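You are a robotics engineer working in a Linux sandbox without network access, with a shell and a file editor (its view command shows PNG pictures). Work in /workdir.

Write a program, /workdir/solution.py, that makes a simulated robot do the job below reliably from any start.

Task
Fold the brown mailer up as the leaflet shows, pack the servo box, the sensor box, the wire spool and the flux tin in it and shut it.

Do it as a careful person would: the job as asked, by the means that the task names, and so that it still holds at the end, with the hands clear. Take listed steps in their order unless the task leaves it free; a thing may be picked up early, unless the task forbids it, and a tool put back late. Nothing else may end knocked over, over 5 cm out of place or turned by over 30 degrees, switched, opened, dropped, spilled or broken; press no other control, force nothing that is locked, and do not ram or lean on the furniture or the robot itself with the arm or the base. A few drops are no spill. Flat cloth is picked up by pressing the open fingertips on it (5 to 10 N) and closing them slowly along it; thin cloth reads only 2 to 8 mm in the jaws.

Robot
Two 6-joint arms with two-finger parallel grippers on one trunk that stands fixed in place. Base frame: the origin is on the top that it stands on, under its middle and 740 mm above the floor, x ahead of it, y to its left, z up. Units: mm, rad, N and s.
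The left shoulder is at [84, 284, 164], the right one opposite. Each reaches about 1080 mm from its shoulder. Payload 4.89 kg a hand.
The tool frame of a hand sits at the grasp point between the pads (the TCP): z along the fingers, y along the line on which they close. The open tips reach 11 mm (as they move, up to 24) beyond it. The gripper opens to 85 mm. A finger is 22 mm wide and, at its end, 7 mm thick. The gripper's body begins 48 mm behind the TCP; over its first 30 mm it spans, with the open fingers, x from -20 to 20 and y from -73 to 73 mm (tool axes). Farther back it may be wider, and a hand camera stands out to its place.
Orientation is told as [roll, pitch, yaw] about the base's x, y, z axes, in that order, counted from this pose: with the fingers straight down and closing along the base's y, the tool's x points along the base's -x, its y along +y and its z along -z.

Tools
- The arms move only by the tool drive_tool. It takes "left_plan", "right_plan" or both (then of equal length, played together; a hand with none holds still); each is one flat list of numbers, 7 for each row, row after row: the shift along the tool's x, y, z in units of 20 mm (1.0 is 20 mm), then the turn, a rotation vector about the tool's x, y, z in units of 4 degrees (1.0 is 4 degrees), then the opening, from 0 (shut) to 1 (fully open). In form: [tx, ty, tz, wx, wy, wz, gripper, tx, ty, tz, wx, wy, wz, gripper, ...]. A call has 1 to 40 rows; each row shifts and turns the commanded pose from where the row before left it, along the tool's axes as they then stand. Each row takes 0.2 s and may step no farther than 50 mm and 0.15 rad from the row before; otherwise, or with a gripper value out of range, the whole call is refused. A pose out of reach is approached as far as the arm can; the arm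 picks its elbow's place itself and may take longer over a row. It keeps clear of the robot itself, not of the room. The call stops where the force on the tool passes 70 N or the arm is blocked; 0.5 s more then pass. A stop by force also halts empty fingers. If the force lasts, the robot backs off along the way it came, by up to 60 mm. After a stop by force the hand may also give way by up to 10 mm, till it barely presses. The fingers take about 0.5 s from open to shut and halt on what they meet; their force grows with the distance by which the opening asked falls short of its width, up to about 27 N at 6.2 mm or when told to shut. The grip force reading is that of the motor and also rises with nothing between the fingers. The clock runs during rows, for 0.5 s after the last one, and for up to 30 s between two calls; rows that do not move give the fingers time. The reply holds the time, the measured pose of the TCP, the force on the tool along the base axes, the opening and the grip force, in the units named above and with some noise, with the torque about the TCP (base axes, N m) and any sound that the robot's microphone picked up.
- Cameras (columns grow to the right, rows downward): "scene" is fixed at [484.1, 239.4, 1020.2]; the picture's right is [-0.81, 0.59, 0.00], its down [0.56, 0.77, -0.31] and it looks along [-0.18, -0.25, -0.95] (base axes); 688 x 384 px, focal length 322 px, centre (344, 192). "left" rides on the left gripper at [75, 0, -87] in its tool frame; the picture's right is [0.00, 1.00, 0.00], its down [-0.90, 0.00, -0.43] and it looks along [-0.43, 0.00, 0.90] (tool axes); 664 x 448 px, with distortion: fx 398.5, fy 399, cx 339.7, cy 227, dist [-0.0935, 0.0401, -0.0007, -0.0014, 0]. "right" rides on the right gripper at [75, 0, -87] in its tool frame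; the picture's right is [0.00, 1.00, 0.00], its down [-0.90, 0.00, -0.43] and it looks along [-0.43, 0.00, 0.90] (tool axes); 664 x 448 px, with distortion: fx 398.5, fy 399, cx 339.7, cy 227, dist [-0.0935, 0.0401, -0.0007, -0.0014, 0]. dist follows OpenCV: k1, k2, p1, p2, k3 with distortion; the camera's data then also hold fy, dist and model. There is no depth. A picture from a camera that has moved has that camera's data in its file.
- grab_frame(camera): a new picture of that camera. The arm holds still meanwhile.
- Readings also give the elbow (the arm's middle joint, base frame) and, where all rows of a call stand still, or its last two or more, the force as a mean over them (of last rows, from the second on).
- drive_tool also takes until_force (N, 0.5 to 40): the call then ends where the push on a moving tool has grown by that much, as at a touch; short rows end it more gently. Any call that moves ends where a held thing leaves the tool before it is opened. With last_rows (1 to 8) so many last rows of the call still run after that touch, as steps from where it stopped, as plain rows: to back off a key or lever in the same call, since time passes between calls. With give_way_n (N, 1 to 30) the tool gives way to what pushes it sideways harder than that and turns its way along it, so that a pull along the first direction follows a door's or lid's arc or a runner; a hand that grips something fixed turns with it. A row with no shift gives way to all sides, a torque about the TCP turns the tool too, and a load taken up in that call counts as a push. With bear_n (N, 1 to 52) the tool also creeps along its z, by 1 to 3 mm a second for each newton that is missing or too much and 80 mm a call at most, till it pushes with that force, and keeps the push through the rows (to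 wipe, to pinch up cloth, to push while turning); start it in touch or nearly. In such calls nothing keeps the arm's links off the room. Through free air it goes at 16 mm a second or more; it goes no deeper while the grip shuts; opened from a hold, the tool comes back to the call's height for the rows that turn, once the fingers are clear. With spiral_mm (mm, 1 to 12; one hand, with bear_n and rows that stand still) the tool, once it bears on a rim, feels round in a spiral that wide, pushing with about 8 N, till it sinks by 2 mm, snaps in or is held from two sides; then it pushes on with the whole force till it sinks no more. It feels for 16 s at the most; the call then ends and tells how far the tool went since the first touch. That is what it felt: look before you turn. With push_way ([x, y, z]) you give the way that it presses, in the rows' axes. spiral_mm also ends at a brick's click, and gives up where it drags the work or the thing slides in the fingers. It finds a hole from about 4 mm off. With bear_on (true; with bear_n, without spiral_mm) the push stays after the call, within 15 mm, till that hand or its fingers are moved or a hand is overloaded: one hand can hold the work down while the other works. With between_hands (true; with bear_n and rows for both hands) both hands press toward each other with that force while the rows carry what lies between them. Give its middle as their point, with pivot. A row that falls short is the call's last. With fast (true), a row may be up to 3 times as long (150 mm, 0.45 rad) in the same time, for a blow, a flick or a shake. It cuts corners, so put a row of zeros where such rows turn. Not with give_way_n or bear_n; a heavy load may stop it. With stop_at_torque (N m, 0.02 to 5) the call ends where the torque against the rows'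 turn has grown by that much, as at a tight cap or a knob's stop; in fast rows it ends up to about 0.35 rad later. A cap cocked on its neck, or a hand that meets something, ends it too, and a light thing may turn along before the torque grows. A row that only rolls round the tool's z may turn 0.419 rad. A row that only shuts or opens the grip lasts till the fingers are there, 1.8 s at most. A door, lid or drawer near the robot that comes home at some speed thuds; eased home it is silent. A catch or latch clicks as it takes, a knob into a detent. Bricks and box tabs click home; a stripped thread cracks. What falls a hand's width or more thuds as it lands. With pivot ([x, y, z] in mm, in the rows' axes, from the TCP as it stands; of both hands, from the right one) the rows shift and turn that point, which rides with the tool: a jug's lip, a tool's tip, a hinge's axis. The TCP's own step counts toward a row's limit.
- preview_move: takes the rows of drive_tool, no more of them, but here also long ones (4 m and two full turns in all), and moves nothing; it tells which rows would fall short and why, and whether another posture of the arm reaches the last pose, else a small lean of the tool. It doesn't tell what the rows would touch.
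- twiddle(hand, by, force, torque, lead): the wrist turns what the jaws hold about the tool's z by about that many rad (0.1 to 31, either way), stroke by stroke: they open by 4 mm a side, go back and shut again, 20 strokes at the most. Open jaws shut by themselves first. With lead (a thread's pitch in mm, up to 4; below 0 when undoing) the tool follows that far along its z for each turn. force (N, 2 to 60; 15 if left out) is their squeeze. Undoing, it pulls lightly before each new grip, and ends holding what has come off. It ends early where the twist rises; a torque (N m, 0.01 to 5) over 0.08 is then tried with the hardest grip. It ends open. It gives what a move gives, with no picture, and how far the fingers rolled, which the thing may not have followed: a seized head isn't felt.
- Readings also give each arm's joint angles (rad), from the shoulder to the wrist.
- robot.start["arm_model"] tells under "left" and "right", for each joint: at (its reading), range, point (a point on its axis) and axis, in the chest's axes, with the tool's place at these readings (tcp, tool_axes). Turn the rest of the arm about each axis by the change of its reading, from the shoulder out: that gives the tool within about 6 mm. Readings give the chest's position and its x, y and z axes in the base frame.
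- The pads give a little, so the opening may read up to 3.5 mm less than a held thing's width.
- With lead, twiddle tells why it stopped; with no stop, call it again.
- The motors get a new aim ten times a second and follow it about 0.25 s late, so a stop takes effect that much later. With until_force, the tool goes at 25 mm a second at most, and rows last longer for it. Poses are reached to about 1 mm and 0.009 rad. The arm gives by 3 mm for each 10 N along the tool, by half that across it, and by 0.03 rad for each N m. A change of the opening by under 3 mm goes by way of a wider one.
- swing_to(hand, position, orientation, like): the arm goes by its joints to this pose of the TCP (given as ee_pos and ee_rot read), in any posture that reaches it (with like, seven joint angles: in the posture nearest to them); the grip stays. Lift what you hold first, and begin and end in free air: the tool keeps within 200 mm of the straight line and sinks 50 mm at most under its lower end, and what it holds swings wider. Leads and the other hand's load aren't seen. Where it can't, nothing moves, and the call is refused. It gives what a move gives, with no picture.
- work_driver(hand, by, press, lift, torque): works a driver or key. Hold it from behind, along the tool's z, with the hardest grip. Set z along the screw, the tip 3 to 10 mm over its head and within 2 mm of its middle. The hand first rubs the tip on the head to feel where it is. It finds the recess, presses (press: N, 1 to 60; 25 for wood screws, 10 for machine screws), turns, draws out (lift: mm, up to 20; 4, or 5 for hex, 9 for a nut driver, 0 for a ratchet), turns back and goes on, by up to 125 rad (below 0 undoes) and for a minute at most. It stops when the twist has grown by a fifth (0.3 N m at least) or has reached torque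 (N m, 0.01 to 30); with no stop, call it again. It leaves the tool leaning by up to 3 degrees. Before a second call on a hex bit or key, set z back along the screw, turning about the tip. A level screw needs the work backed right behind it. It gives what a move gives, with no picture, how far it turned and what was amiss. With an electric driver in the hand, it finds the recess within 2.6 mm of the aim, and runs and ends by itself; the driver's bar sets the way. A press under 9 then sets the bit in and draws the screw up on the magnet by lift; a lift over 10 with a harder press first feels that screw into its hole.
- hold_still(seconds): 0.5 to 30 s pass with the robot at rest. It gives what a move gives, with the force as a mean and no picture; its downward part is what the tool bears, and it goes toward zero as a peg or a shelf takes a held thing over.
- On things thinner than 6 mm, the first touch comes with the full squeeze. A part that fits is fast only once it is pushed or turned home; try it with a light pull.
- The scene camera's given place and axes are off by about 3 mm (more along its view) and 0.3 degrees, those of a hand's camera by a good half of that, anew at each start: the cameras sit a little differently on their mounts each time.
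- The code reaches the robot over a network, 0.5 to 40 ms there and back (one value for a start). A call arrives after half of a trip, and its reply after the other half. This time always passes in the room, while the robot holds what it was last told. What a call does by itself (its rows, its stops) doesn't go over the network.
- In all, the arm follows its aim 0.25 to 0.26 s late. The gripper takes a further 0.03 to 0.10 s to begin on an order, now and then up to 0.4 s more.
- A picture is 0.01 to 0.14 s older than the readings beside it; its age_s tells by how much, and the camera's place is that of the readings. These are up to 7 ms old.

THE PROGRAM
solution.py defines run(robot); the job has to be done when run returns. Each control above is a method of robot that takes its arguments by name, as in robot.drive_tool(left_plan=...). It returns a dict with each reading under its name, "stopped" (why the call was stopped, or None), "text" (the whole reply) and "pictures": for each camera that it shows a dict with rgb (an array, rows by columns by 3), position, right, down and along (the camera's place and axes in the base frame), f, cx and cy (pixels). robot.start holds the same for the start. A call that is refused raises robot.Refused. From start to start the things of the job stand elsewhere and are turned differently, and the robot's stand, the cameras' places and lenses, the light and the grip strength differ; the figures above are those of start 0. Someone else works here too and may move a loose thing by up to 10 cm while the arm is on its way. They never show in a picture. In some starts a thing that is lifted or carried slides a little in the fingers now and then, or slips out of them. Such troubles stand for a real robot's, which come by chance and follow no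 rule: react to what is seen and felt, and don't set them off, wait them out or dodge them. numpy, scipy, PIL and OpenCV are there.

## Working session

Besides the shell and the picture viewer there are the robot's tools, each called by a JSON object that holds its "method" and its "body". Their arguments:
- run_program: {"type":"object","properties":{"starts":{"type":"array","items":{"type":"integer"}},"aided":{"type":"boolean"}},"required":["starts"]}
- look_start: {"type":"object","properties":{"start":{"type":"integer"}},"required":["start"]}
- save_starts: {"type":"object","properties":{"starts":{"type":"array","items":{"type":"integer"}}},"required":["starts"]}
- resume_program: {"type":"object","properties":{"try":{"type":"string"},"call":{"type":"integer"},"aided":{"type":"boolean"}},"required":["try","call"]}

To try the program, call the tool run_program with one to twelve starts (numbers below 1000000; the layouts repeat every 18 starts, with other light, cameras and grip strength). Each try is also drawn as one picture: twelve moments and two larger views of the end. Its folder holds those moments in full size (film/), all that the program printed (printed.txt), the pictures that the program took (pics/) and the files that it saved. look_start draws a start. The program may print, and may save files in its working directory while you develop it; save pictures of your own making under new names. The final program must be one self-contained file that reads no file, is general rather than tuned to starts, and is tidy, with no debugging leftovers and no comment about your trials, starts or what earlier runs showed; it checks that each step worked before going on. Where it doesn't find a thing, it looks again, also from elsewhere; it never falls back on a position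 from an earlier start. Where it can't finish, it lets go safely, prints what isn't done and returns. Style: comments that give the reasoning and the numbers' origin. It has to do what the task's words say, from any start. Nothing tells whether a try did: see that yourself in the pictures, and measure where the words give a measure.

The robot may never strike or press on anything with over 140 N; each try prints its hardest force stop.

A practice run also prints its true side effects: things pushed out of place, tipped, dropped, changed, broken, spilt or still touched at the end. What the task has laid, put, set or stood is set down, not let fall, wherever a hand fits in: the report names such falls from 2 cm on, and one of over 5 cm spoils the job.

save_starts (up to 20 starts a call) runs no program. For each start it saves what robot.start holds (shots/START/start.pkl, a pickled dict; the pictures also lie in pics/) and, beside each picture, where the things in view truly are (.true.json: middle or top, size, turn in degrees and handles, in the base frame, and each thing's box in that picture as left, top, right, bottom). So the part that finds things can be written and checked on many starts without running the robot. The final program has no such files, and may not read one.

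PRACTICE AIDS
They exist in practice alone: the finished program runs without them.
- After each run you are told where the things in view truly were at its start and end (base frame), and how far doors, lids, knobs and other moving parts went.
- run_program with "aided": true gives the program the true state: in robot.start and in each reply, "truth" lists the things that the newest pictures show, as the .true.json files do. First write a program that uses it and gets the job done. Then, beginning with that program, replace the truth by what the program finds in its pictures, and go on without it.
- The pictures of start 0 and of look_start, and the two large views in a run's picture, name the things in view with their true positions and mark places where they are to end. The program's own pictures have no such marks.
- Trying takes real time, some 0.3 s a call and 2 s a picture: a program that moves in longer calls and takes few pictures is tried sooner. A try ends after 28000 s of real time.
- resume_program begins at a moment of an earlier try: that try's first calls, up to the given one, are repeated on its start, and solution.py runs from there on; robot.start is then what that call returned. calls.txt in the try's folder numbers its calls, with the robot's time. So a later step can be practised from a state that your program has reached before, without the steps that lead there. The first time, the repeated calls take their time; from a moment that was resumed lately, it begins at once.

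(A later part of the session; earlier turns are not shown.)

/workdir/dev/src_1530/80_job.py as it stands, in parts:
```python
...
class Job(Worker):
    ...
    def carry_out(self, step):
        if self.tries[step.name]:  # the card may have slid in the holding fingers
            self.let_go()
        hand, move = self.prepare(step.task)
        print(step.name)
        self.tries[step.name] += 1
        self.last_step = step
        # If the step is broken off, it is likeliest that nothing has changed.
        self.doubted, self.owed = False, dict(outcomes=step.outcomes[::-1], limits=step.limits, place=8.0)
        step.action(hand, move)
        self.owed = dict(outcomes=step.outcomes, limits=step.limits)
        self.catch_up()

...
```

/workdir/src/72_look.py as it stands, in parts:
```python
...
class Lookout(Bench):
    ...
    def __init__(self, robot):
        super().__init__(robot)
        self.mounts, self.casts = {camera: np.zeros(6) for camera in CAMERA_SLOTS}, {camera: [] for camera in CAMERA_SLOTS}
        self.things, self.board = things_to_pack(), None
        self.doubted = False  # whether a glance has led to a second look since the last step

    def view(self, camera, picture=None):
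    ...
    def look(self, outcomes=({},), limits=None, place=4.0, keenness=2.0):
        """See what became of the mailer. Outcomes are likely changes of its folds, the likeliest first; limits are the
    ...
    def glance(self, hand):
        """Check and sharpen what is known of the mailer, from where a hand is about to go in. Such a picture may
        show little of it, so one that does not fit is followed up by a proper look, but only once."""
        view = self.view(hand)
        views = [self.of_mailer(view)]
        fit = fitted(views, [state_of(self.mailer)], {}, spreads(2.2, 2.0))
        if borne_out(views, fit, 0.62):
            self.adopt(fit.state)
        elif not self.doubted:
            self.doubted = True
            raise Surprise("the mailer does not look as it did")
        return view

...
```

```bash
cd /workdir && cp -r src dev/src_1605 && cat > /tmp/e.py <<'E'
from dev.sub import *
sub('src/72_look.py',"        self.doubted = False  # whether a glance has led to a second look since the last step","        self.doubts = 0  # how many glances have led to a second look since the last step")
sub('src/72_look.py','''Such a picture may
        show little of it, so one that does not fit is followed up by a proper look, but only once."""''','''One that does not fit
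        is followed up by a proper look. It may just show too little, so after that only a gross misfit counts."""''')
sub('src/72_look.py','''        elif not self.doubted:
            self.doubted = True
''','''        elif self.doubts < (4 if fit.match < 0.35 else 1):
            self.doubts += 1
''')
sub('src/80_job.py',"self.doubted, self.owed = False, dict(","self.doubts, self.owed = 0, dict(")
sub('src/80_job.py',"        self.doubted = False\n","        self.doubts = 0\n")
E
PYTHONPATH=. python3 /tmp/e.py; grep -n doubted src/*.py dev/*.py; cat src/10_math.py src/20_arm.py src/30_mailer.py
```

```text
import collections
import contextlib
import copy
import functools
import itertools
import re

import cv2
import numpy as np
from scipy import ndimage
from scipy.sparse import csr_matrix
from scipy.sparse.csgraph import dijkstra
from scipy.spatial.transform import Rotation

# Units: mm, N, s; angles of hinges and tool leans in degrees, all others in rad.
EX, EY, EZ = np.eye(3)
HANDS = ("left", "right")
OTHER = {"left": "right", "right": "left"}
TOOL_DOWN = np.diag([-1.0, 1.0, -1.0])  # the tool's axes at roll = pitch = yaw = 0


class Trouble(Exception):
    """A step cannot be done, or did not work."""
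    caution = 0.0  # by how much the gaps to the robot's own parts are to grow for the next try


class Cramped(Trouble):
    """The robot will not bring an arm so close to its own parts."""
    caution = 5.0


class NoWay(Trouble):
    """No way was found that keeps all the due gaps."""
    caution = -4.0


class Surprise(Trouble):
    """Something is not where it was when a step was planned."""


class Lost(Trouble):
    """The pictures do not show the mailer where it should be."""


def unit(v):
    v = np.asarray(v, float)
    return v / np.linalg.norm(v, axis=-1, keepdims=True)


def length(v):
    return np.sqrt(np.einsum("...i,...i", v, v))


def turn(axis, degrees):
    return Rotation.from_rotvec(np.asarray(axis, float) * np.radians(degrees)).as_matrix()


def heading(degrees):
    return np.array([np.cos(np.radians(degrees)), np.sin(np.radians(degrees)), 0.0])


def wrap(degrees, period=360.0):
    return (degrees + period / 2) % period - period / 2


def tool_axes(camera_side, lean=0.0, lean_side=0.0):
    """Axes of a tool that points down with its camera toward one heading, and whose
    wrist is then leant by so many degrees toward another."""
    x = heading(camera_side)
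    upright = np.column_stack([x, np.cross(-EZ, x), -EZ])
    return turn(np.cross(EZ, heading(lean_side)), lean) @ upright


# ---------------------------------------------------------------------------- the arms
# Link lengths and joint ranges are those of robot.start["arm_model"]. The left arm is
# the right one's mirror image, so the formulas are written for the right one.
ARM_BASE = np.array([60.0, -420.0, 164.0])
UPPER_ARM, FOREARM, SIDE_STEP, WRIST_STEP, WRIST_TO_TCP = 425.0, 392.0, 134.0, 100.0, 242.0
JOINT_RANGE = np.array([[-2.967, 2.967], [-1.658, 1.954], [0.035, 2.862],
                        [-1.151, 4.764], [-2.967, 2.967], [-3.054, 3.054]])
MIRROR = {"right": np.ones(3), "left": np.array([1.0, -1.0, 1.0])}
FULL_OPENING, FOOT_RADIUS = 85.0, 75.0


def _arm_plane(q1):
    zero = np.zeros_like(q1)
    return (np.stack([np.cos(q1), np.sin(q1), zero], -1),
            np.stack([-np.sin(q1), np.cos(q1), zero], -1))


def _dot(a, b):
    return np.einsum("...i,...i", a, b)


def inverse_kinematics(hand, p, R):
    """Joint angles (elbow up) for arrays of TCP poses, and the slack that is left to the
    nearest joint stop or stretched posture (rad; below 0 if the pose is out of reach)."""
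    m = MIRROR[hand]
    x, z = R[..., 0] * m, R[..., 2] * m
    w = p * m - WRIST_TO_TCP * z - ARM_BASE
    radius = np.hypot(w[..., 0], w[..., 1])
    q1 = np.arctan2(w[..., 1], w[..., 0]) - np.arcsin(SIDE_STEP / np.maximum(radius, 140))
    out, side = _arm_plane(q1)
    q5 = np.arccos(np.clip(_dot(z, side), -1, 1))
    pitch = np.arctan2(-_dot(z, out), -z[..., 2])
    step = out * np.cos(pitch)[..., None] - EZ * np.sin(pitch)[..., None]
    q6 = np.arctan2(_dot(x, np.cross(step, z)), -_dot(x, step))
    a, b = _dot(w - WRIST_STEP * step, out), (w - WRIST_STEP * step)[..., 2]
    cos3 = (a * a + b * b - UPPER_ARM ** 2 - FOREARM ** 2) / (2 * UPPER_ARM * FOREARM)
    q3 = np.arccos(np.clip(cos3, -1, 1))
    q2 = np.arctan2(a, b) - np.arctan2(FOREARM * np.sin(q3), UPPER_ARM + FOREARM * np.cos(q3))
    q = np.stack([q1, q2, q3, q2 + q3 - pitch, q5, q6], -1)
    return q, np.minimum(joint_slack(q), (radius - 175) / 100)


def joint_slack(q):
    stops = np.minimum(q - JOINT_RANGE[:, 0], JOINT_RANGE[:, 1] - q).min(-1) - 0.06
    # With a straight elbow or wrist, or the wrist over the shoulder, small tool steps need fast joints.
    _, q2, q3, q4, q5, _ = np.moveaxis(q, -1, 0)
    outward = UPPER_ARM * np.sin(q2) + FOREARM * np.sin(q2 + q3) + WRIST_STEP * np.cos(q2 + q3 - q4)
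    return np.minimum.reduce([stops, q3 - 0.4, 1.2 - np.abs(q5 - np.pi / 2), (outward - 50) / 100])


# The links are wrapped in balls: (link, place along it from 0 to 1, radius). Those at the joints
# are as big as preview_move shows the robot to count them.
LINK_BALLS = ([("foot", t, 72) for t in (0.15, 0.55, 1)] + [("shoulder", 0.5, 72), ("shoulder", 1.05, 82)]
              + [("upper", t, 52) for t in np.linspace(0.15, 0.85, 6)]
              + [("elbow", -0.03, 80), ("elbow", 0.45, 60), ("elbow", 0.9, 60)]
              + [("fore", t, 42) for t in np.linspace(0.15, 0.87, 7)]
              + [("wrist1", -0.02, 64), ("wrist1", 0.45, 45), ("wrist1", 1, 45)]
              + [("wrist2", t, 45) for t in (-0.25, 0.4, 1)]
              + [("flange", t, 44) for t in (-0.15, 0.5)])
LINK_RADII = np.array([r for _, _, r in LINK_BALLS], float)
LINK_NAMES = np.array([name for name, _, _ in LINK_BALLS])
LINK_ENDS = {"foot": (0, 1), "shoulder": (1, 2), "upper": (2, 3), "elbow": (3, 4), "fore": (4, 5),
             "wrist1": (5, 6), "wrist2": (6, 7), "flange": (7, 8)}
LINK_WEIGHTS = np.array([(1 - t) * np.eye(9)[LINK_ENDS[name][0]] + t * np.eye(9)[LINK_ENDS[name][1]]
                         for name, t, _ in LINK_BALLS])
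LOW_LINKS = np.isin(LINK_NAMES, ("foot", "shoulder", "upper"))
FIXED_LINKS = LINK_NAMES == "foot"
WRIST_LINKS = np.isin(LINK_NAMES, ("wrist1", "wrist2", "flange"))


def forward_kinematics(hand, q):
    """TCP position, tool axes and the centres of the link balls for arrays of joint angles."""
    q1, q2, q3, q4, q5, q6 = (q[..., i, None] for i in range(6))
    out, side = _arm_plane(q[..., 0])
    pitch = q2 + q3 - q4
    step = out * np.cos(pitch) - EZ * np.sin(pitch)
    z = side * np.cos(q5) - (out * np.sin(pitch) + EZ * np.cos(pitch)) * np.sin(q5)
    x = np.cross(step, z) * np.sin(q6) - step * np.cos(q6)
    base = ARM_BASE + 0 * out
    shoulder = base + 138 * side
    upper_end = shoulder + UPPER_ARM * (out * np.sin(q2) + EZ * np.cos(q2))
    elbow = upper_end - 131 * side
    wrist1 = elbow + FOREARM * (out * np.sin(q2 + q3) + EZ * np.cos(q2 + q3))
    wrist2 = wrist1 + 127 * side
    wrist3 = wrist2 + WRIST_STEP * step
    balls = LINK_WEIGHTS @ np.stack([base * [1, 1, 0], base, shoulder, upper_end, elbow, wrist1, wrist2, wrist3,
                                     wrist3 + 100 * z], -2)
    m = MIRROR[hand]
    x, z, p = x * m, z * m, (wrist3 + WRIST_TO_TCP * z) * m
    return p, np.stack([x, np.cross(z, x), z], -1), balls * m


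def tip_reach(opening):
    """How far the fingertips stand beyond the TCP: they swing on links 57 mm long, from
    11 mm when open to 24 mm when shut."""
    return 10.9 + (np.sqrt(57.15 ** 2 - (opening / 2 - 4.9) ** 2) - 43.04) * 0.942


PAD_BALLS = 12  # the first balls of the gripper are its pads, which are meant to touch things


@functools.lru_cache(64)
def gripper_balls(opening):
    """Centres (tool axes) and radii of balls that wrap the gripper and its camera."""
    y, e = opening / 2, tip_reach(opening)
    swing = 0.8 * (1 - opening / FULL_OPENING)
    knuckle = np.array([0, 30.6 + 31.5 * np.cos(swing), -84 + 28 * np.sin(swing), 14])
    heel = np.array([0, y + 24, e - 58, 13])
    finger = [(x, y + dy, e - back, r) for dy, back, r in ((3, 4.5, 4.5), (7, 15, 7), (7, 30, 8))
              for x in (r - 11, 11 - r)]
    finger += [(0, y + 15, e - 47, 13.5), heel, (heel + knuckle) / 2, knuckle]
    finger += [(x, (y + 21) / 2, (e - 122) / 2, 12) for x in (-8, 8)] + [(0, 22, -84, 20)]
    balls = [(x, s * across, z, r) for x, across, z, r in finger for s in (-1, 1)]
    balls += [(0, 0, -68, 18), (0, 0, -120, 41), (0, 0, -160, 42), (-40, 0, -92, 21), (-40, 0, -112, 21),
              (80, 0, -92, 23), (52, 0, -112, 15)]
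    balls = np.array(balls, float)
    return balls[:, :3], balls[:, 3]


@functools.lru_cache(64)
def rough_gripper_balls(opening):
    """A few bigger balls, for first siftings."""
    y = opening / 2
    balls = np.array([(0, s * across, z, r) for s in (-1, 1) for across, z, r in ((y + 5, -8, 13), (y / 2 + 32, -58, 20))]
                     + [(0, 0, -115, 43), (0, 0, -160, 42), (-38, 0, -102, 23), (80, 0, -92, 23)], float)
    return balls[:, :3], balls[:, 3]


def place_gripper(p, R, opening, rough=False):
    centres, radii = (rough_gripper_balls if rough else gripper_balls)(opening)
    return p[..., None, :] + centres @ np.swapaxes(R, -1, -2), radii


def ball_gap(a, ra, b, rb):
    """Least gap between two sets of balls (their leading dimensions broadcast)."""
    # One product gives all the squared distances: (a, a.a, 1) times (-2b, 1, b.b).
    left, right = np.ones(a.shape[:-1] + (5,), np.float32), np.ones(b.shape[:-2] + (5, b.shape[-2]), np.float32)
    left[..., :3], left[..., 3] = a, _dot(a, a)
    right[..., :3, :], right[..., 4, :] = -2 * np.swapaxes(b, -1, -2), _dot(b, b)
    gaps = (left.reshape(-1, 5) @ right).reshape(a.shape[:-1] + rb.shape) if b.ndim == 2 else left @ right
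    gaps = np.sqrt(np.abs(gaps, out=gaps), out=gaps).reshape(gaps.shape[:-2] + (len(ra) * len(rb),))
    gaps -= (ra[:, None] + rb).astype(np.float32).ravel()
    return gaps.min(-1).astype(float)


# ---------------------------------------------------------------------------- the mailer
class Slab:
    """A convex outline in the x-y plane of a frame, so thick to either side."""

    def __init__(self, origin, axes, outline, half):
        self.origin, self.axes, self.half = np.asarray(origin, float), axes, half
        self.outline = np.asarray(outline, float)
        edges = np.roll(self.outline, -1, 0) - self.outline
        normals = unit(edges[:, ::-1] * [1, -1])
        if normals[0] @ (self.outline[0] - self.outline.mean(0)) < 0:
            normals = -normals
        self.normals, self.offsets = normals, _dot(normals, self.outline)
        facing = np.vstack([axes[:, 2], normals @ axes[:, :2].T])
        self.planes = np.column_stack([facing, facing @ self.origin + np.r_[0, self.offsets]])

    def at(self, x, y, z=0.0):
        return self.origin + self.axes @ [x, y, z]

    def corners(self, z=0.0):
        return self.origin + self.outline @ self.axes[:, :2].T + z * self.axes[:, 2]

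    def grown(self, by):
        return Slab(self.origin, self.axes, self.outline + by * (self.normals + np.roll(self.normals, 1, 0)), self.half + by)

    def distance(self, points):
        heights = self.planes[:, :3] @ points.reshape(-1, 3).T - self.planes[:, 3:]
        beside, above = heights[1:].max(0), np.abs(heights[0]) - self.half
        outside = np.sqrt(np.maximum(beside, 0) ** 2 + np.maximum(above, 0) ** 2)
        return (outside + np.minimum(np.maximum(beside, above), 0)).reshape(points.shape[:-1])

    def met_by(self, eye, points):
        """Which of the rays from an eye through some points meet this slab."""
        rays = points - eye
        share = (self.origin - eye) @ self.axes[:, 2] / (rays @ self.axes[:, 2] + 1e-9)
        return (share > 0) & (self.distance(eye + share[:, None] * rays) < 0)


def rectangle(x0, x1, y0, y1):
    return [(x0, y0), (x1, y0), (x1, y1), (x0, y1)]


def slab_gap(slabs, centres, radii):
    distance = np.full(centres.shape[:-1], 1e3)
    for slab in slabs:
        distance = np.minimum(distance, slab.distance(centres))
    return (distance - radii).min(-1)


# The blank, as measured in the hand cameras' pictures. Its frame has the origin under the
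# middle of the floor panel, x along the long side and y toward the lid.
CARD = 3.0
WALL_Y, SIDE_X, EAR_X, WING_X = 56.4, 93.2, 90.0, 82.0
WALL_HEIGHT = 58.1
LID_Y, TUCK_Y, TUCK_END = 114.4, 224.1, 277.0
TOP_X, INNER_X, INNER_END = 151.3, 158.2, 214.0
DOUBLE_WALL_X = SIDE_X - (INNER_X - TOP_X) / 2
BOX_HEIGHT = WALL_HEIGHT + CARD
SIDES = (1, -1)
STARTED = 11.0  # a flap that stands this steep lets the fingertips in under its rim


def _panels():
    """name: (parent, a point of its crease, the way it points from there, outline)."""
    tuck = [(78, TUCK_Y), (78, 255), (75, 266), (67, 274), (56, TUCK_END)]
    panels = {
        "floor": (None, (0, 0), (0, 1), rectangle(-SIDE_X, SIDE_X, -WALL_Y, WALL_Y)),
        "front": ("floor", (0, -WALL_Y), (0, -1), rectangle(-EAR_X, EAR_X, -WALL_Y - WALL_HEIGHT, -WALL_Y)),
        "back": ("floor", (0, WALL_Y), (0, 1), rectangle(-EAR_X, EAR_X, WALL_Y, LID_Y)),
        "lid": ("back", (0, LID_Y), (0, 1), rectangle(-83, 83, LID_Y, TUCK_Y)),
        "tuck": ("lid", (0, TUCK_Y), (0, 1), tuck + [(-x, y) for x, y in tuck[::-1]]),
    }
    ear = np.array([(EAR_X, 60), (141.5, 60), (141.5, 97), (117, 111), (EAR_X, 112)])
    wing = np.array([(WING_X, 116), (100, 123), (110, 131), (120, 143), (132, 165), (132, 202), (WING_X, 219)])
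    inner = np.array([(INNER_X, -54), (INNER_END, -51), (INNER_END, 51), (INNER_X, 54)])
    for s in SIDES:
        flip = np.array([s, 1])
        panels["front ear", s] = ("front", (s * EAR_X, -86), (s, 0), ear * flip * [1, -1])
        panels["back ear", s] = ("back", (s * EAR_X, 86), (s, 0), ear * flip)
        panels["wing", s] = ("lid", (s * WING_X, 180), (s, 0), wing * flip)
        panels["outer", s] = ("floor", (s * SIDE_X, 0), (s, 0), rectangle(SIDE_X, TOP_X, -58, 58) * flip)
        panels["top", s] = (("outer", s), (s * TOP_X, 0), (s, 0), rectangle(TOP_X, INNER_X, -54, 54) * flip)
        panels["inner", s] = (("top", s), (s * INNER_X, 0), (s, 0), inner * flip)
    return panels


PANELS = _panels()
FLAT = {name: 0.0 for name in PANELS}


def fold_up(folds, origin=np.zeros(3), axes=np.eye(3)):
    """The panels as slabs for these crease angles. Each slab keeps the flat blank's x and y
    as its own coordinates, and its z points out of the card's inner face."""
    slabs = {}
    for name, (parent, crease, way, outline) in PANELS.items():
        if parent is None:
            slabs[name] = Slab(origin + axes[:, 2] * CARD / 2, axes, outline, CARD / 2)
        else:
            R = slabs[parent].axes @ turn((way[1], -way[0], 0), folds[name])
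            slabs[name] = Slab(slabs[parent].at(*crease) - R @ [*crease, 0], R, outline, CARD / 2)
    return slabs


def double_wall(s):
    return [(name, s) for name in ("outer", "top", "inner", "front ear", "back ear")]


def latched(folds, s):
    """A side flap that is rolled in but not caught springs out to about 50 degrees."""
    return folds["outer", s] > 78


def shut(folds):
    """So does a lid whose tuck flap is not in."""
    return folds["lid"] > 78


def held_fast(folds):
    """The creases that are kept at a right angle by the box itself."""
    if shut(folds):
        return list(PANELS)[1:]
    return [name for s in SIDES if latched(folds, s) for name in double_wall(s)]


def lying_flat(folds):
    """The panels that the table keeps flat. The pictures tell an angle to a few degrees only."""
    flat = []
    for name, (parent, *_) in PANELS.items():
        if parent is None or parent in flat and folds[name] < 4:
            flat.append(name)
    return flat


def standing(slabs):
    """Those panels that stand up in a hand's way."""
    return {name: slab for name, slab in slabs.items()
            if slab.axes[2, 2] < np.cos(np.radians(STARTED)) or slab.corners()[:, 2].max() > 0.8 * WALL_HEIGHT}


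def rim_points(folds, spacing=40):
    """Points along the outlines of all panels, in the mailer's frame."""
    points = []
    for slab in fold_up(folds).values():
        corners = slab.corners()
        for a, b in zip(corners, np.roll(corners, -1, 0)):
            points += list(np.linspace(a, b, int(length(b - a) / spacing) + 1, endpoint=False))
    return np.array(points)


def placed(places, points):
    """Points of the mailer's frame in the base frame, for an array of places (x, y, yaw)."""
    axes = Rotation.from_rotvec(np.radians(places[:, 2:]) * EZ).as_matrix()
    return places[:, None] * [1, 1, 0] + points @ np.swapaxes(axes, 1, 2), axes


class Mailer:
    """Where the mailer stands on the table, and how far each crease is folded."""

    def __init__(self, x, y, yaw, folds=FLAT):
        self.origin, self.yaw, self.folds = np.array([x, y, 0.0]), wrap(yaw), dict(folds)
        self.place, self.axes = np.array([x, y, self.yaw]), turn(EZ, yaw)

    def moved(self, x, y, yaw):
        return Mailer(x, y, yaw, self.folds)

    def folded(self, changes):
        return Mailer(*self.origin[:2], self.yaw, {**self.folds, **changes})

    def slabs(self):
        return fold_up(self.folds, self.origin, self.axes)

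    def to_base(self, p, R):
        return self.origin + p @ self.axes.T, self.axes @ R

    def from_base(self, p):
        return (p - self.origin) @ self.axes
```

```bash
cd /workdir && cat src/40_plan.py src/50_robot.py src/52_view.py; cat build.sh
```

```text
# ---------------------------------------------------------------------------- keeping clear
# Gaps to be kept (mm). The robot stops an arm short of its own parts, so these need more
# room than the contact alone would.
ROOM_GAP, CARD_GAP, SELF_GAP, HANDS_GAP = 15.0, 3.0, 18.0, 14.0
LEAFLET_GAP = 32.0  # for hands in travel: its upper corners are known to about 15 mm only
CEILING = 930.0  # the arms stay below the scene camera where it hangs over the table

# The camera mast between the arms: a foot and a bracket (balls), and a pole that leans backward.
MAST_FOOT = np.array([(0, 0, 20, 54), (0, 0, 60, 40), (-60, 0, 95, 32), (-20, 0, 95, 32), (25, 0, 95, 32)], float)
POLE_START, POLE_WAY, POLE_RADIUS = np.array([-12.0, 0, 110]), unit([-0.245, 0, 1]), 22.0
# The part of an arm that cannot make way for the other one.
SHOULDER = np.array([(*ARM_BASE[:2], 40, FOOT_RADIUS), (*ARM_BASE, 95)])
POLE_DEPTH = 7.0  # the robot counts the pole as deeper toward the back than it looks


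def mast_gap(centres, radii):
    offset = centres - POLE_START
    offset = offset - np.maximum(offset @ POLE_WAY, 0)[..., None] * POLE_WAY
    pole = length(offset - offset[..., :1].clip(-POLE_DEPTH, 0) * EX) - POLE_RADIUS - radii
    return np.minimum(pole.min(-1), ball_gap(centres, radii, MAST_FOOT[:, :3], MAST_FOOT[:, 3]))


def shoulder_block(points):
    """From 0 to 1: how far some points stand in the circle that a shoulder sweeps (216 mm wide of its axis,
    100 mm above the table). An arm cannot turn past them."""
    high = points[points[:, 2] > 85]
    nearest = np.hypot(high[:, 0] - ARM_BASE[0], np.abs(high[:, 1]) + ARM_BASE[1]).min(initial=np.inf)
    return np.clip((240 - nearest) / 15, 0, 1)


class Room:
    """The table top, the walls, and the things that stand on the table, all as slabs."""

    def __init__(self, table, walls, things):
        self.table, self.walls, self.things = table, walls, things
        self.caution = 0.0  # added to the gaps to the robot's own parts, which the robot itself watches too
        self.turn_limit = {hand: self._turn_limit(hand) for hand in HANDS}

    def _turn_limit(self, hand):
        """The angle at which an arm that turns inward would meet something with its shoulder. It cannot get beyond."""
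        q, shoulder = np.outer(np.arange(0, 3.1, 0.03), np.eye(6)[0]), LINK_NAMES == "shoulder"
        gaps = slab_gap(self.things, forward_kinematics(hand, q)[2][:, shoulder], LINK_RADII[shoulder])
        return q[gaps < ROOM_GAP / 2, 0].min(initial=np.inf)

    def on_table(self, points):
        """How far points lie inside the table's edges."""
        return (self.table.offsets - ((points - self.table.origin) @ self.table.axes[:, :2]) @ self.table.normals.T).min(-1)

    def card_slack(self, points):
        """By how much arrays of the mailer's rim points keep more than the due gap to what stands about.
        Flat card passes under the feet of the mast and the arms."""
        radii = np.full(points.shape[-2], ROOM_GAP * 0.8)
        slack = slab_gap(self.walls + self.things, points, radii)
        raised = points.reshape(-1, len(radii), 3)[0, :, 2] > 2 * CARD
        if not raised.any():
            return slack
        points, radii = points[..., raised, :], radii[raised]
        feet = np.hypot(points[..., 0] - ARM_BASE[0], np.abs(points[..., 1]) + ARM_BASE[1]) - FOOT_RADIUS - radii
        return np.minimum.reduce([slack, feet.min(-1), mast_gap(points, radii)])

    def arm_slack(self, hand, q, opening, rough=False):
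        """By how much arrays of postures keep more than the due gaps to the room and to the
        arm's own links (mm); also their balls, those of the gripper first."""
        p, R, links = forward_kinematics(hand, q)
        grip, grip_radii = place_gripper(p, R, opening, rough)
        balls, radii = np.concatenate([grip, links], -2), np.r_[grip_radii, LINK_RADII]
        none = np.zeros(len(grip_radii), bool)
        moving, low, far = ~np.r_[none, FIXED_LINKS], np.r_[none, LOW_LINKS], np.r_[~none, WRIST_LINKS]
        moving_balls, moving_radii, self_gap = balls[..., moving, :], radii[moving], SELF_GAP + self.caution
        slack = np.minimum.reduce([
            slab_gap(self.walls, moving_balls, moving_radii) - ROOM_GAP,
            slab_gap(self.things, moving_balls, moving_radii) - ROOM_GAP / 2,
            (moving_balls[..., 2] - moving_radii)[..., 4 if rough else PAD_BALLS:].min(-1) - CARD_GAP,
            mast_gap(moving_balls, moving_radii) - ROOM_GAP - self.caution,
            ball_gap(moving_balls, moving_radii, SHOULDER[:, :3] * MIRROR[OTHER[hand]], SHOULDER[:, 3]) - self_gap,
            ball_gap(balls[..., far, :], radii[far], balls[..., low, :], radii[low]) - self_gap,
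            CEILING - (moving_balls[..., 2] + moving_radii).max(-1),
            np.where(q[..., 0] > self.turn_limit[hand], 200 * (self.turn_limit[hand] - q[..., 0]), np.inf),
            100 * joint_slack(q)])
        return slack, balls, radii

    def pose_slack(self, hand, p, R, opening, rough=False):
        q, reach = inverse_kinematics(hand, p, R)
        slack, balls, radii = self.arm_slack(hand, q, opening, rough)
        return np.minimum(slack, 100 * reach), q, balls, radii


# Roughly how far (mm) the outermost part moves when each joint turns by 1 rad.
JOINT_SWEEP = np.array([700.0, 750, 550, 300, 260, 110])


def joint_line(a, b, spacing):
    steps = int(np.ceil(length((b - a) * JOINT_SWEEP) / spacing)) + 1
    return a + np.linspace(0, 1, steps + 1)[:, None] * (b - a)


def any_postures(rng, count, low, high):
    """Random postures of any stretch, with the hand more or less downward and the first and last joints between two postures'."""
    q = rng.uniform([low[0], -1.3, 0.5, -1.0, 0.7, low[5]], [high[0], 0.9, 2.7, 1.0, 2.45, high[5]], (count, 6))
    q[:, 3] += q[:, 1] + q[:, 2]
    return q[joint_slack(q) > 0]


class Route:
    """The search for postures from start to goal, joined by straight lines in joint space, along which slack_of stays positive."""

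    def __init__(self, hand, start, goal, slack_of):
        self.hand, self.ends, self.slack_of = hand, np.array([start, goal]), slack_of
        self.end_slack, self.rng = np.minimum(slack_of(self.ends) - 1, 0), np.random.default_rng(0)

    def free(self, q):
        """An end that is in a tight spot may be left or entered as long as it gets no tighter, and soon wider."""
        beyond = np.maximum(length((q[..., None, :] - self.ends) * JOINT_SWEEP) - 140, 0)
        return self.slack_of(q) >= (self.end_slack + beyond / 5).min(-1).clip(max=0)

    def clear(self, a, b):
        line = joint_line(a, b, 14)
        return self.free(line[::6]).all() and self.free(line).all()

    def near_postures(self, count, spread):
        """Random postures above and beside the straight way."""
        rng, (start, goal) = self.rng, self.ends
        p, R, _ = forward_kinematics(self.hand, start + rng.uniform(-0.3, 1.3, (count, 1)).clip(0, 1) * (goal - start))
        p = p + rng.normal(size=(count, 3)) * 60 * spread + EZ * rng.uniform(0, 200, (count, 1))
        R = Rotation.from_rotvec(rng.normal(size=(count, 3)) * 0.15 * spread).as_matrix() @ R
        q, reach = inverse_kinematics(self.hand, p, R)
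        return q[reach > 0]

    def by_stopovers(self):
        """A lazy road map: the shortest chain of stopovers is tried, and its blocked legs are struck out."""
        q = self.near_postures(120, 1.0)
        nodes, tried = np.vstack([self.ends, q[self.slack_of(q) > 5]]), set()
        cost = length((nodes[:, None] - nodes) * JOINT_SWEEP) + 60
        for _ in range(120):
            before = dijkstra(cost, indices=1, return_predecessors=True)[1]
            if before[0] < 0:
                break
            chain = [0]
            while chain[-1] != 1:
                chain.append(before[chain[-1]])
            for i, j in zip(chain, chain[1:]):
                if (i, j) not in tried and not self.clear(nodes[i], nodes[j]):
                    cost[i, j] = cost[j, i] = 0
                    break
                tried.add((i, j))
            else:
                return list(nodes[chain])
        return None

    def by_trees(self, trail):
        """A tree of paths grows from each end toward random postures, till the two can be joined. Out of
        a tight corner the way back is often the only one, so the first tree begins with the arm's trail."""
        def nearest(tree, q):
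            distances = length((q[:, None] - np.array([path[-1] for path in tree])) * JOINT_SWEEP)
            return [tree[i] for i in distances.argmin(1)], distances.min(1)

        trees = [[self.ends[0]]], [[self.ends[1]]]
        for q in reversed(trail):
            if self.clear(trees[0][-1][-1], q):
                trees[0].append(trees[0][-1] + [q])
        wider = np.array([0.7, 0, 0, 0, 0, 1.5])
        for side in (0, 1) * 25:
            aims = np.vstack([self.near_postures(20, 2.0), any_postures(self.rng, 25, self.ends.min(0) - wider, self.ends.max(0) + wider)])
            paths, distances = nearest(trees[side], aims)
            tips = np.array([path[-1] for path in paths])
            lines = tips[:, None] + np.arange(1, 21)[:, None] * ((aims - tips) * 14 / distances[:, None])[:, None]
            steps = np.cumprod(self.free(lines), axis=1).sum(1)
            grown = [path + [line[count - 2]] for path, line, count in zip(paths, lines, steps) if count > 3]
            trees[side].extend(grown)
            others, distances = nearest(trees[1 - side], np.array([path[-1] for path in grown]).reshape(-1, 6))
            for i in np.argsort(distances)[:8]:
                if self.clear(grown[i][-1], others[i][-1]):
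                    return self.straightened((grown[i] + others[i][::-1])[::1 - 2 * side])
        return None

    def straightened(self, path):
        if len(path) < 3:
            return path
        last = next((k for k in range(len(path) - 1, 1, -1) if self.clear(path[0], path[k])), 1)
        return path[:1] + self.straightened(path[last:])


def find_path(hand, start, goal, slack_of, trail, detours=True):
    route = Route(hand, start, goal, slack_of)
    if route.clear(start, goal):
        return [start, goal]
    return (route.by_stopovers() or route.by_trees(trail)) if detours else None

# ---------------------------------------------------------------------------- driving
class Arms:
    """The robot's controls in terms of poses in the base frame.

    drive_tool's rows step on from the pose last commanded, not from the measured one, so
    that pose is kept here; its distance from the measured one is what loads a contact."""

    def __init__(self, robot):
        self.robot, self.reply, self.clicks = robot, robot.start, 0
        self.carrying = None  # the hand that has one of the things to pack
        self.trail = {hand: collections.deque(maxlen=30) for hand in HANDS}  # the postures passed in travel
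        self.aim = {hand: self.pose(hand) for hand in HANDS}
        self.opening = {hand: min(self.width(hand), FULL_OPENING) for hand in HANDS}

    def pose(self, hand):
        R = Rotation.from_euler("xyz", self.reply[hand + "_ee_rot"]).as_matrix() @ TOOL_DOWN
        return np.array(self.reply[hand + "_ee_pos"], float), R

    def joints(self, hand):
        return np.delete(self.reply[hand + "_joint angles"], 2)  # the third of the seven is a dummy

    def width(self, hand):
        return self.reply[hand + "_gripper_width"]

    def force(self, hand):
        return np.array(self.reply.get(hand + "_mean force", self.reply[hand + "_force"]), float)

    def balls(self, hand):
        p, R, links = forward_kinematics(hand, self.joints(hand))
        grip, radii = place_gripper(p, R, min(self.width(hand), FULL_OPENING))
        return np.vstack([grip, links]), np.r_[radii, LINK_RADII]

    def drive(self, hand, poses, opening=None, step=45.0, rest=0, **options):
        """Go through the poses in straight lines, in rows of at most step mm, then stand
        for so many rows. Returns whether a touch that was asked for ended the move."""
        if opening is not None:
            self.opening[hand] = float(np.clip(opening, 0, FULL_OPENING))
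        aims = self._row_aims(self.aim[hand], poses, step)
        aims += [aims[-1] if aims else self.aim[hand]] * rest
        while aims:
            batch = aims[:40]
            self.reply = self.robot.drive_tool(**self._plan(hand, batch), **options)
            self.aim[hand], stopped = batch[-1], self.reply["stopped"]
            self.clicks += self.reply["text"].count("click")
            # A leaning tool gives by up to 0.5 mm for each newton.
            if not stopped and length(self.pose(hand)[0] - self.aim[hand][0]) < 15 + 0.5 * length(self.force(hand)):
                aims = aims[40:]
                continue
            other, other_aim = OTHER[hand], self.aim[OTHER[hand]]
            self.aim.update({h: self.pose(h) for h in (HANDS if stopped else [hand])})
            touched = stopped and "as much as was asked" in stopped
            harmless = stopped and "left the tool" in stopped and not self.carrying
            # A stop makes both arms settle where they are, which takes the push off a holding hand.
            if (touched or harmless) and length(other_aim[0] - self.aim[other][0]) > 2:
                self.drive(other, [other_aim], step=3)
            if touched:
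                return True
            if not harmless:
                raise Trouble(f"the {hand} arm was stopped: {stopped}") if stopped else Cramped(f"the {hand} arm fell short")
            # Card that springs off the fingers is taken for a dropped thing: go on from there.
            row = re.search(r"row (\d+)", stopped)
            aims = self._row_aims(self.aim[hand], aims[(int(row[1]) if row else len(batch)) - 1:], max(step, 8))
        return False

    def _plan(self, hand, aims):
        rows, grip = [], self.opening[hand] / FULL_OPENING
        for (p, R), (q, Q) in zip([self.aim[hand]] + aims, aims):
            rows += [*(R.T @ (q - p) / 20), *(Rotation.from_matrix(R.T @ Q).as_rotvec(degrees=True) / 4), grip]
        return {hand + "_plan": [float(x) for x in rows]}

    def vet(self, hand, poses):
        """Ask the robot beforehand, so that no move is broken off halfway."""
        if "fall short" in self.robot.preview_move(**self._plan(hand, poses))["text"]:
            raise Cramped(f"the {hand} arm would fall short")

    @staticmethod
    def _row_aims(start, poses, step):
        aims = [start]
        for q, Q in poses:
            p, R = aims[-1]
            twist = Rotation.from_matrix(R.T @ Q).as_rotvec()
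            # Rows may be 50 mm and 0.15 rad long; slow rows also turn slowly.
            count = int(np.ceil(max(length(q - p) / step, length(twist) / min(0.14, 0.03 + step / 100), 1e-6)))
            aims += [(p + t * (q - p), R @ Rotation.from_rotvec(t * twist).as_matrix()) for t in np.arange(1, count + 1) / count]
        return aims[1:]

    def guarded(self, hand, poses, newtons, **options):
        """Drive, but never push harder than this."""
        if self.drive(hand, poses, until_force=newtons, **options):
            raise Trouble(f"the {hand} hand met more than {newtons} N")

    def shift(self, hand, by, **options):
        p, R = self.aim[hand]
        return self.drive(hand, [(p + by, R)], **options)

    def follow(self, hand, path, opening=None, step=45.0, rest=0):
        """Drive along a path of postures."""
        poses = []
        self.trail[hand].extend(path)
        for a, b in zip(path, path[1:]):
            p, R, _ = forward_kinematics(hand, joint_line(a, b, 5))
            turned = Rotation.from_matrix(np.swapaxes(R[:-1], 1, 2) @ R[1:]).magnitude()
            rows = np.r_[0, np.cumsum(np.maximum(length(np.diff(p, axis=0)) / (0.88 * step), turned / 0.12))]
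            marks = np.searchsorted(rows, np.linspace(0, rows[-1], int(rows[-1]) + 2)[1:] - 1e-9)
            poses += [(p[i], R[i]) for i in marks]
        self.drive(hand, poses, opening, step, rest)

    def wait(self, seconds):
        while seconds >= 0.5:
            self.reply = self.robot.hold_still(seconds=min(seconds, 30.0))
            self.clicks += self.reply["text"].count("click")
            seconds -= 30.0

    def picture(self, camera):
        return self.robot.grab_frame(camera=camera)["pictures"][camera]


# ---------------------------------------------------------------------------- pictures
MAST_BALLS = np.vstack([MAST_FOOT, [(*(POLE_START + t * POLE_WAY), POLE_RADIUS) for t in np.arange(0, 1100, 22.0)]])


def ramp(values, low, high):
    return np.clip((values - low) / (high - low), 0, 1)


def hidden(eye, rays, balls, radii):
    """Which unit rays from an eye meet one of the balls. Those round the eye itself are left out."""
    offsets = balls - eye
    far = length(offsets) > radii + 14
    return (rays @ offsets[far].T > np.sqrt(_dot(offsets, offsets) - np.minimum(radii, length(offsets)) ** 2 + 1e-6)[far]).any(-1)


class View:
    """A picture without its lens's distortion and its colour cast, sorted by colour.

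    Colours are told by two logarithmic ratios, which do not change with brightness. Against the robot's own
    grey parts, green over red and blue over green read about (0.16, -0.04) on the table and
    (-0.15, -0.22) on card; the packing board is a little richer than card. What the grey parts have read
    in this camera's pictures is gathered in casts."""

    def __init__(self, picture, balls, radii, camera, casts):
        self.camera, self.eye = camera, np.array(picture["position"], float)
        self.axes = np.array([picture[name] for name in ("right", "down", "along")], float)
        self.focal = np.array([picture["f"], picture.get("fy", picture["f"])], float)
        self.centre = np.array([picture["cx"], picture["cy"]]) - 0.5
        rgb = np.ascontiguousarray(picture["rgb"][..., :3])
        if "dist" in picture:
            lens = np.array([[self.focal[0], 0, self.centre[0]], [0, self.focal[1], self.centre[1]], [0, 0, 1]])
            rgb = cv2.undistort(rgb, lens, np.array(picture["dist"], float))
        self.size = rgb.shape[1::-1]
        balls, radii = np.vstack([balls, MAST_BALLS[:, :3]]), np.r_[radii, MAST_BALLS[:, 3]]
        rays = self.rays(4)
        self.free = 1 - self.enlarged(hidden(self.eye, rays, balls, radii + 4))
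        self.free[[0, 1, -2, -1]], self.free[:, [0, 1, -2, -1]] = 0, 0
        logs = np.log(cv2.GaussianBlur(rgb.astype(np.float32), (0, 0), 0.8) + 4)
        ratios = np.diff(logs, axis=2)
        grey = self.enlarged(hidden(self.eye, rays, balls[:-len(MAST_BALLS)], 0.55 * radii[:-len(MAST_BALLS)])) > 0.5
        if grey.sum() > 300 and self.eye[2] > 230:  # lower down, the fingers mirror the colour of what lies under them
            casts.append(np.median(ratios[grey], 0))
        self.ratios = ratios - (np.median(casts, 0) if casts else 0)
        self.light = logs.mean(2) - 4
        a, b = self.ratios[..., 0], self.ratios[..., 1]
        warmth, off_hue = -0.56 * a - 0.83 * b, np.abs(0.83 * a - 0.56 * b)
        self.brown = ramp(warmth, 0.07, 0.19) * ramp(off_hue - 0.25 * warmth, 0.14, 0.06) * ramp(warmth, 0.85, 0.7)
        self.green = ramp(a, 0.05, 0.11) * ramp(b - 0.5 * a, 0.04, -0.02)
        # Cut edges show their flutes, so they stand out from the card behind them by contrast.
        mean, square = [cv2.GaussianBlur(self.light ** power, (0, 0), np.clip(1.1 * self.focal[0] / self.eye[2], 1.2, 3))
                        for power in (1, 2)]
        self.contrast = np.sqrt(np.abs(square - mean ** 2))

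    def corrected(self, offset):
        """This view with its camera shifted (mm) and turned (degrees), both in its own axes."""
        view = copy.copy(self)
        view.eye, view.axes = self.eye + offset[:3] @ self.axes, self.axes @ turn(offset[3:] @ self.axes, 1).T
        return view

    def rays(self, step):
        """Unit rays through the middles of blocks of pixels."""
        columns, rows = [(np.arange(n // step) + 0.5) * n / (n // step) - 0.5 for n in self.size]
        pixels = (np.stack(np.meshgrid(columns, rows), -1) - self.centre) / self.focal
        return unit(pixels @ self.axes[:2] + self.axes[2])

    def enlarged(self, blocks):
        return cv2.resize(blocks.astype(np.float32), self.size)

    def project(self, points):
        local = (points - self.eye) @ self.axes.T
        return local[..., :2] / np.maximum(local[..., 2:], 1e-2) * self.focal + self.centre

    def read_all(self, images, points):
        """The values of some images where these points appear, 0 outside of them."""
        pixels = self.project(points).clip(-9, 4000).astype(np.float32)
        count = pixels[..., 0].size
        rows = np.resize(pixels, (count // 1000 + 1, 1000, 2))
        return [cv2.remap(image.astype(np.float32, copy=False), rows, None, cv2.INTER_LINEAR).ravel()[:count].reshape(pixels.shape[:-1])
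                for image in images]

    def read(self, image, points):
        return self.read_all([image], points)[0]

    def read_card(self, points):
        return self.read_all([self.brown, self.contrast, self.free], points)

    def outline(self, points):
        """The hull of some points' images, for OpenCV's drawing with 4 bits of fraction."""
        return cv2.convexHull(np.round(16 * self.project(points).clip(-4000, 4000)).astype(np.int32))

    def without(self, points):
        """This view, but for what the hull of these points hides."""
        view = copy.copy(self)
        if ((points - self.eye) @ self.axes[2]).min() > 1:
            view.free = cv2.fillConvexPoly(self.free.copy(), self.outline(points), 0, shift=4)
        return view

#!/bin/sh
# build.sh            -> final single file
# build.sh STOP_T OVERRIDE [extra.py] -> with the logging harness
cd /workdir
if [ -n "$1" ]; then (cat src/*.py; echo "STOP_T,OVERRIDE,RUN=$1,$2,None"; cat dev/h.py; [ -n "$3" ] && cat dev/$3) > solution.py
else cat src/*.py > solution.py; fi; python3 -m py_compile solution.py
```

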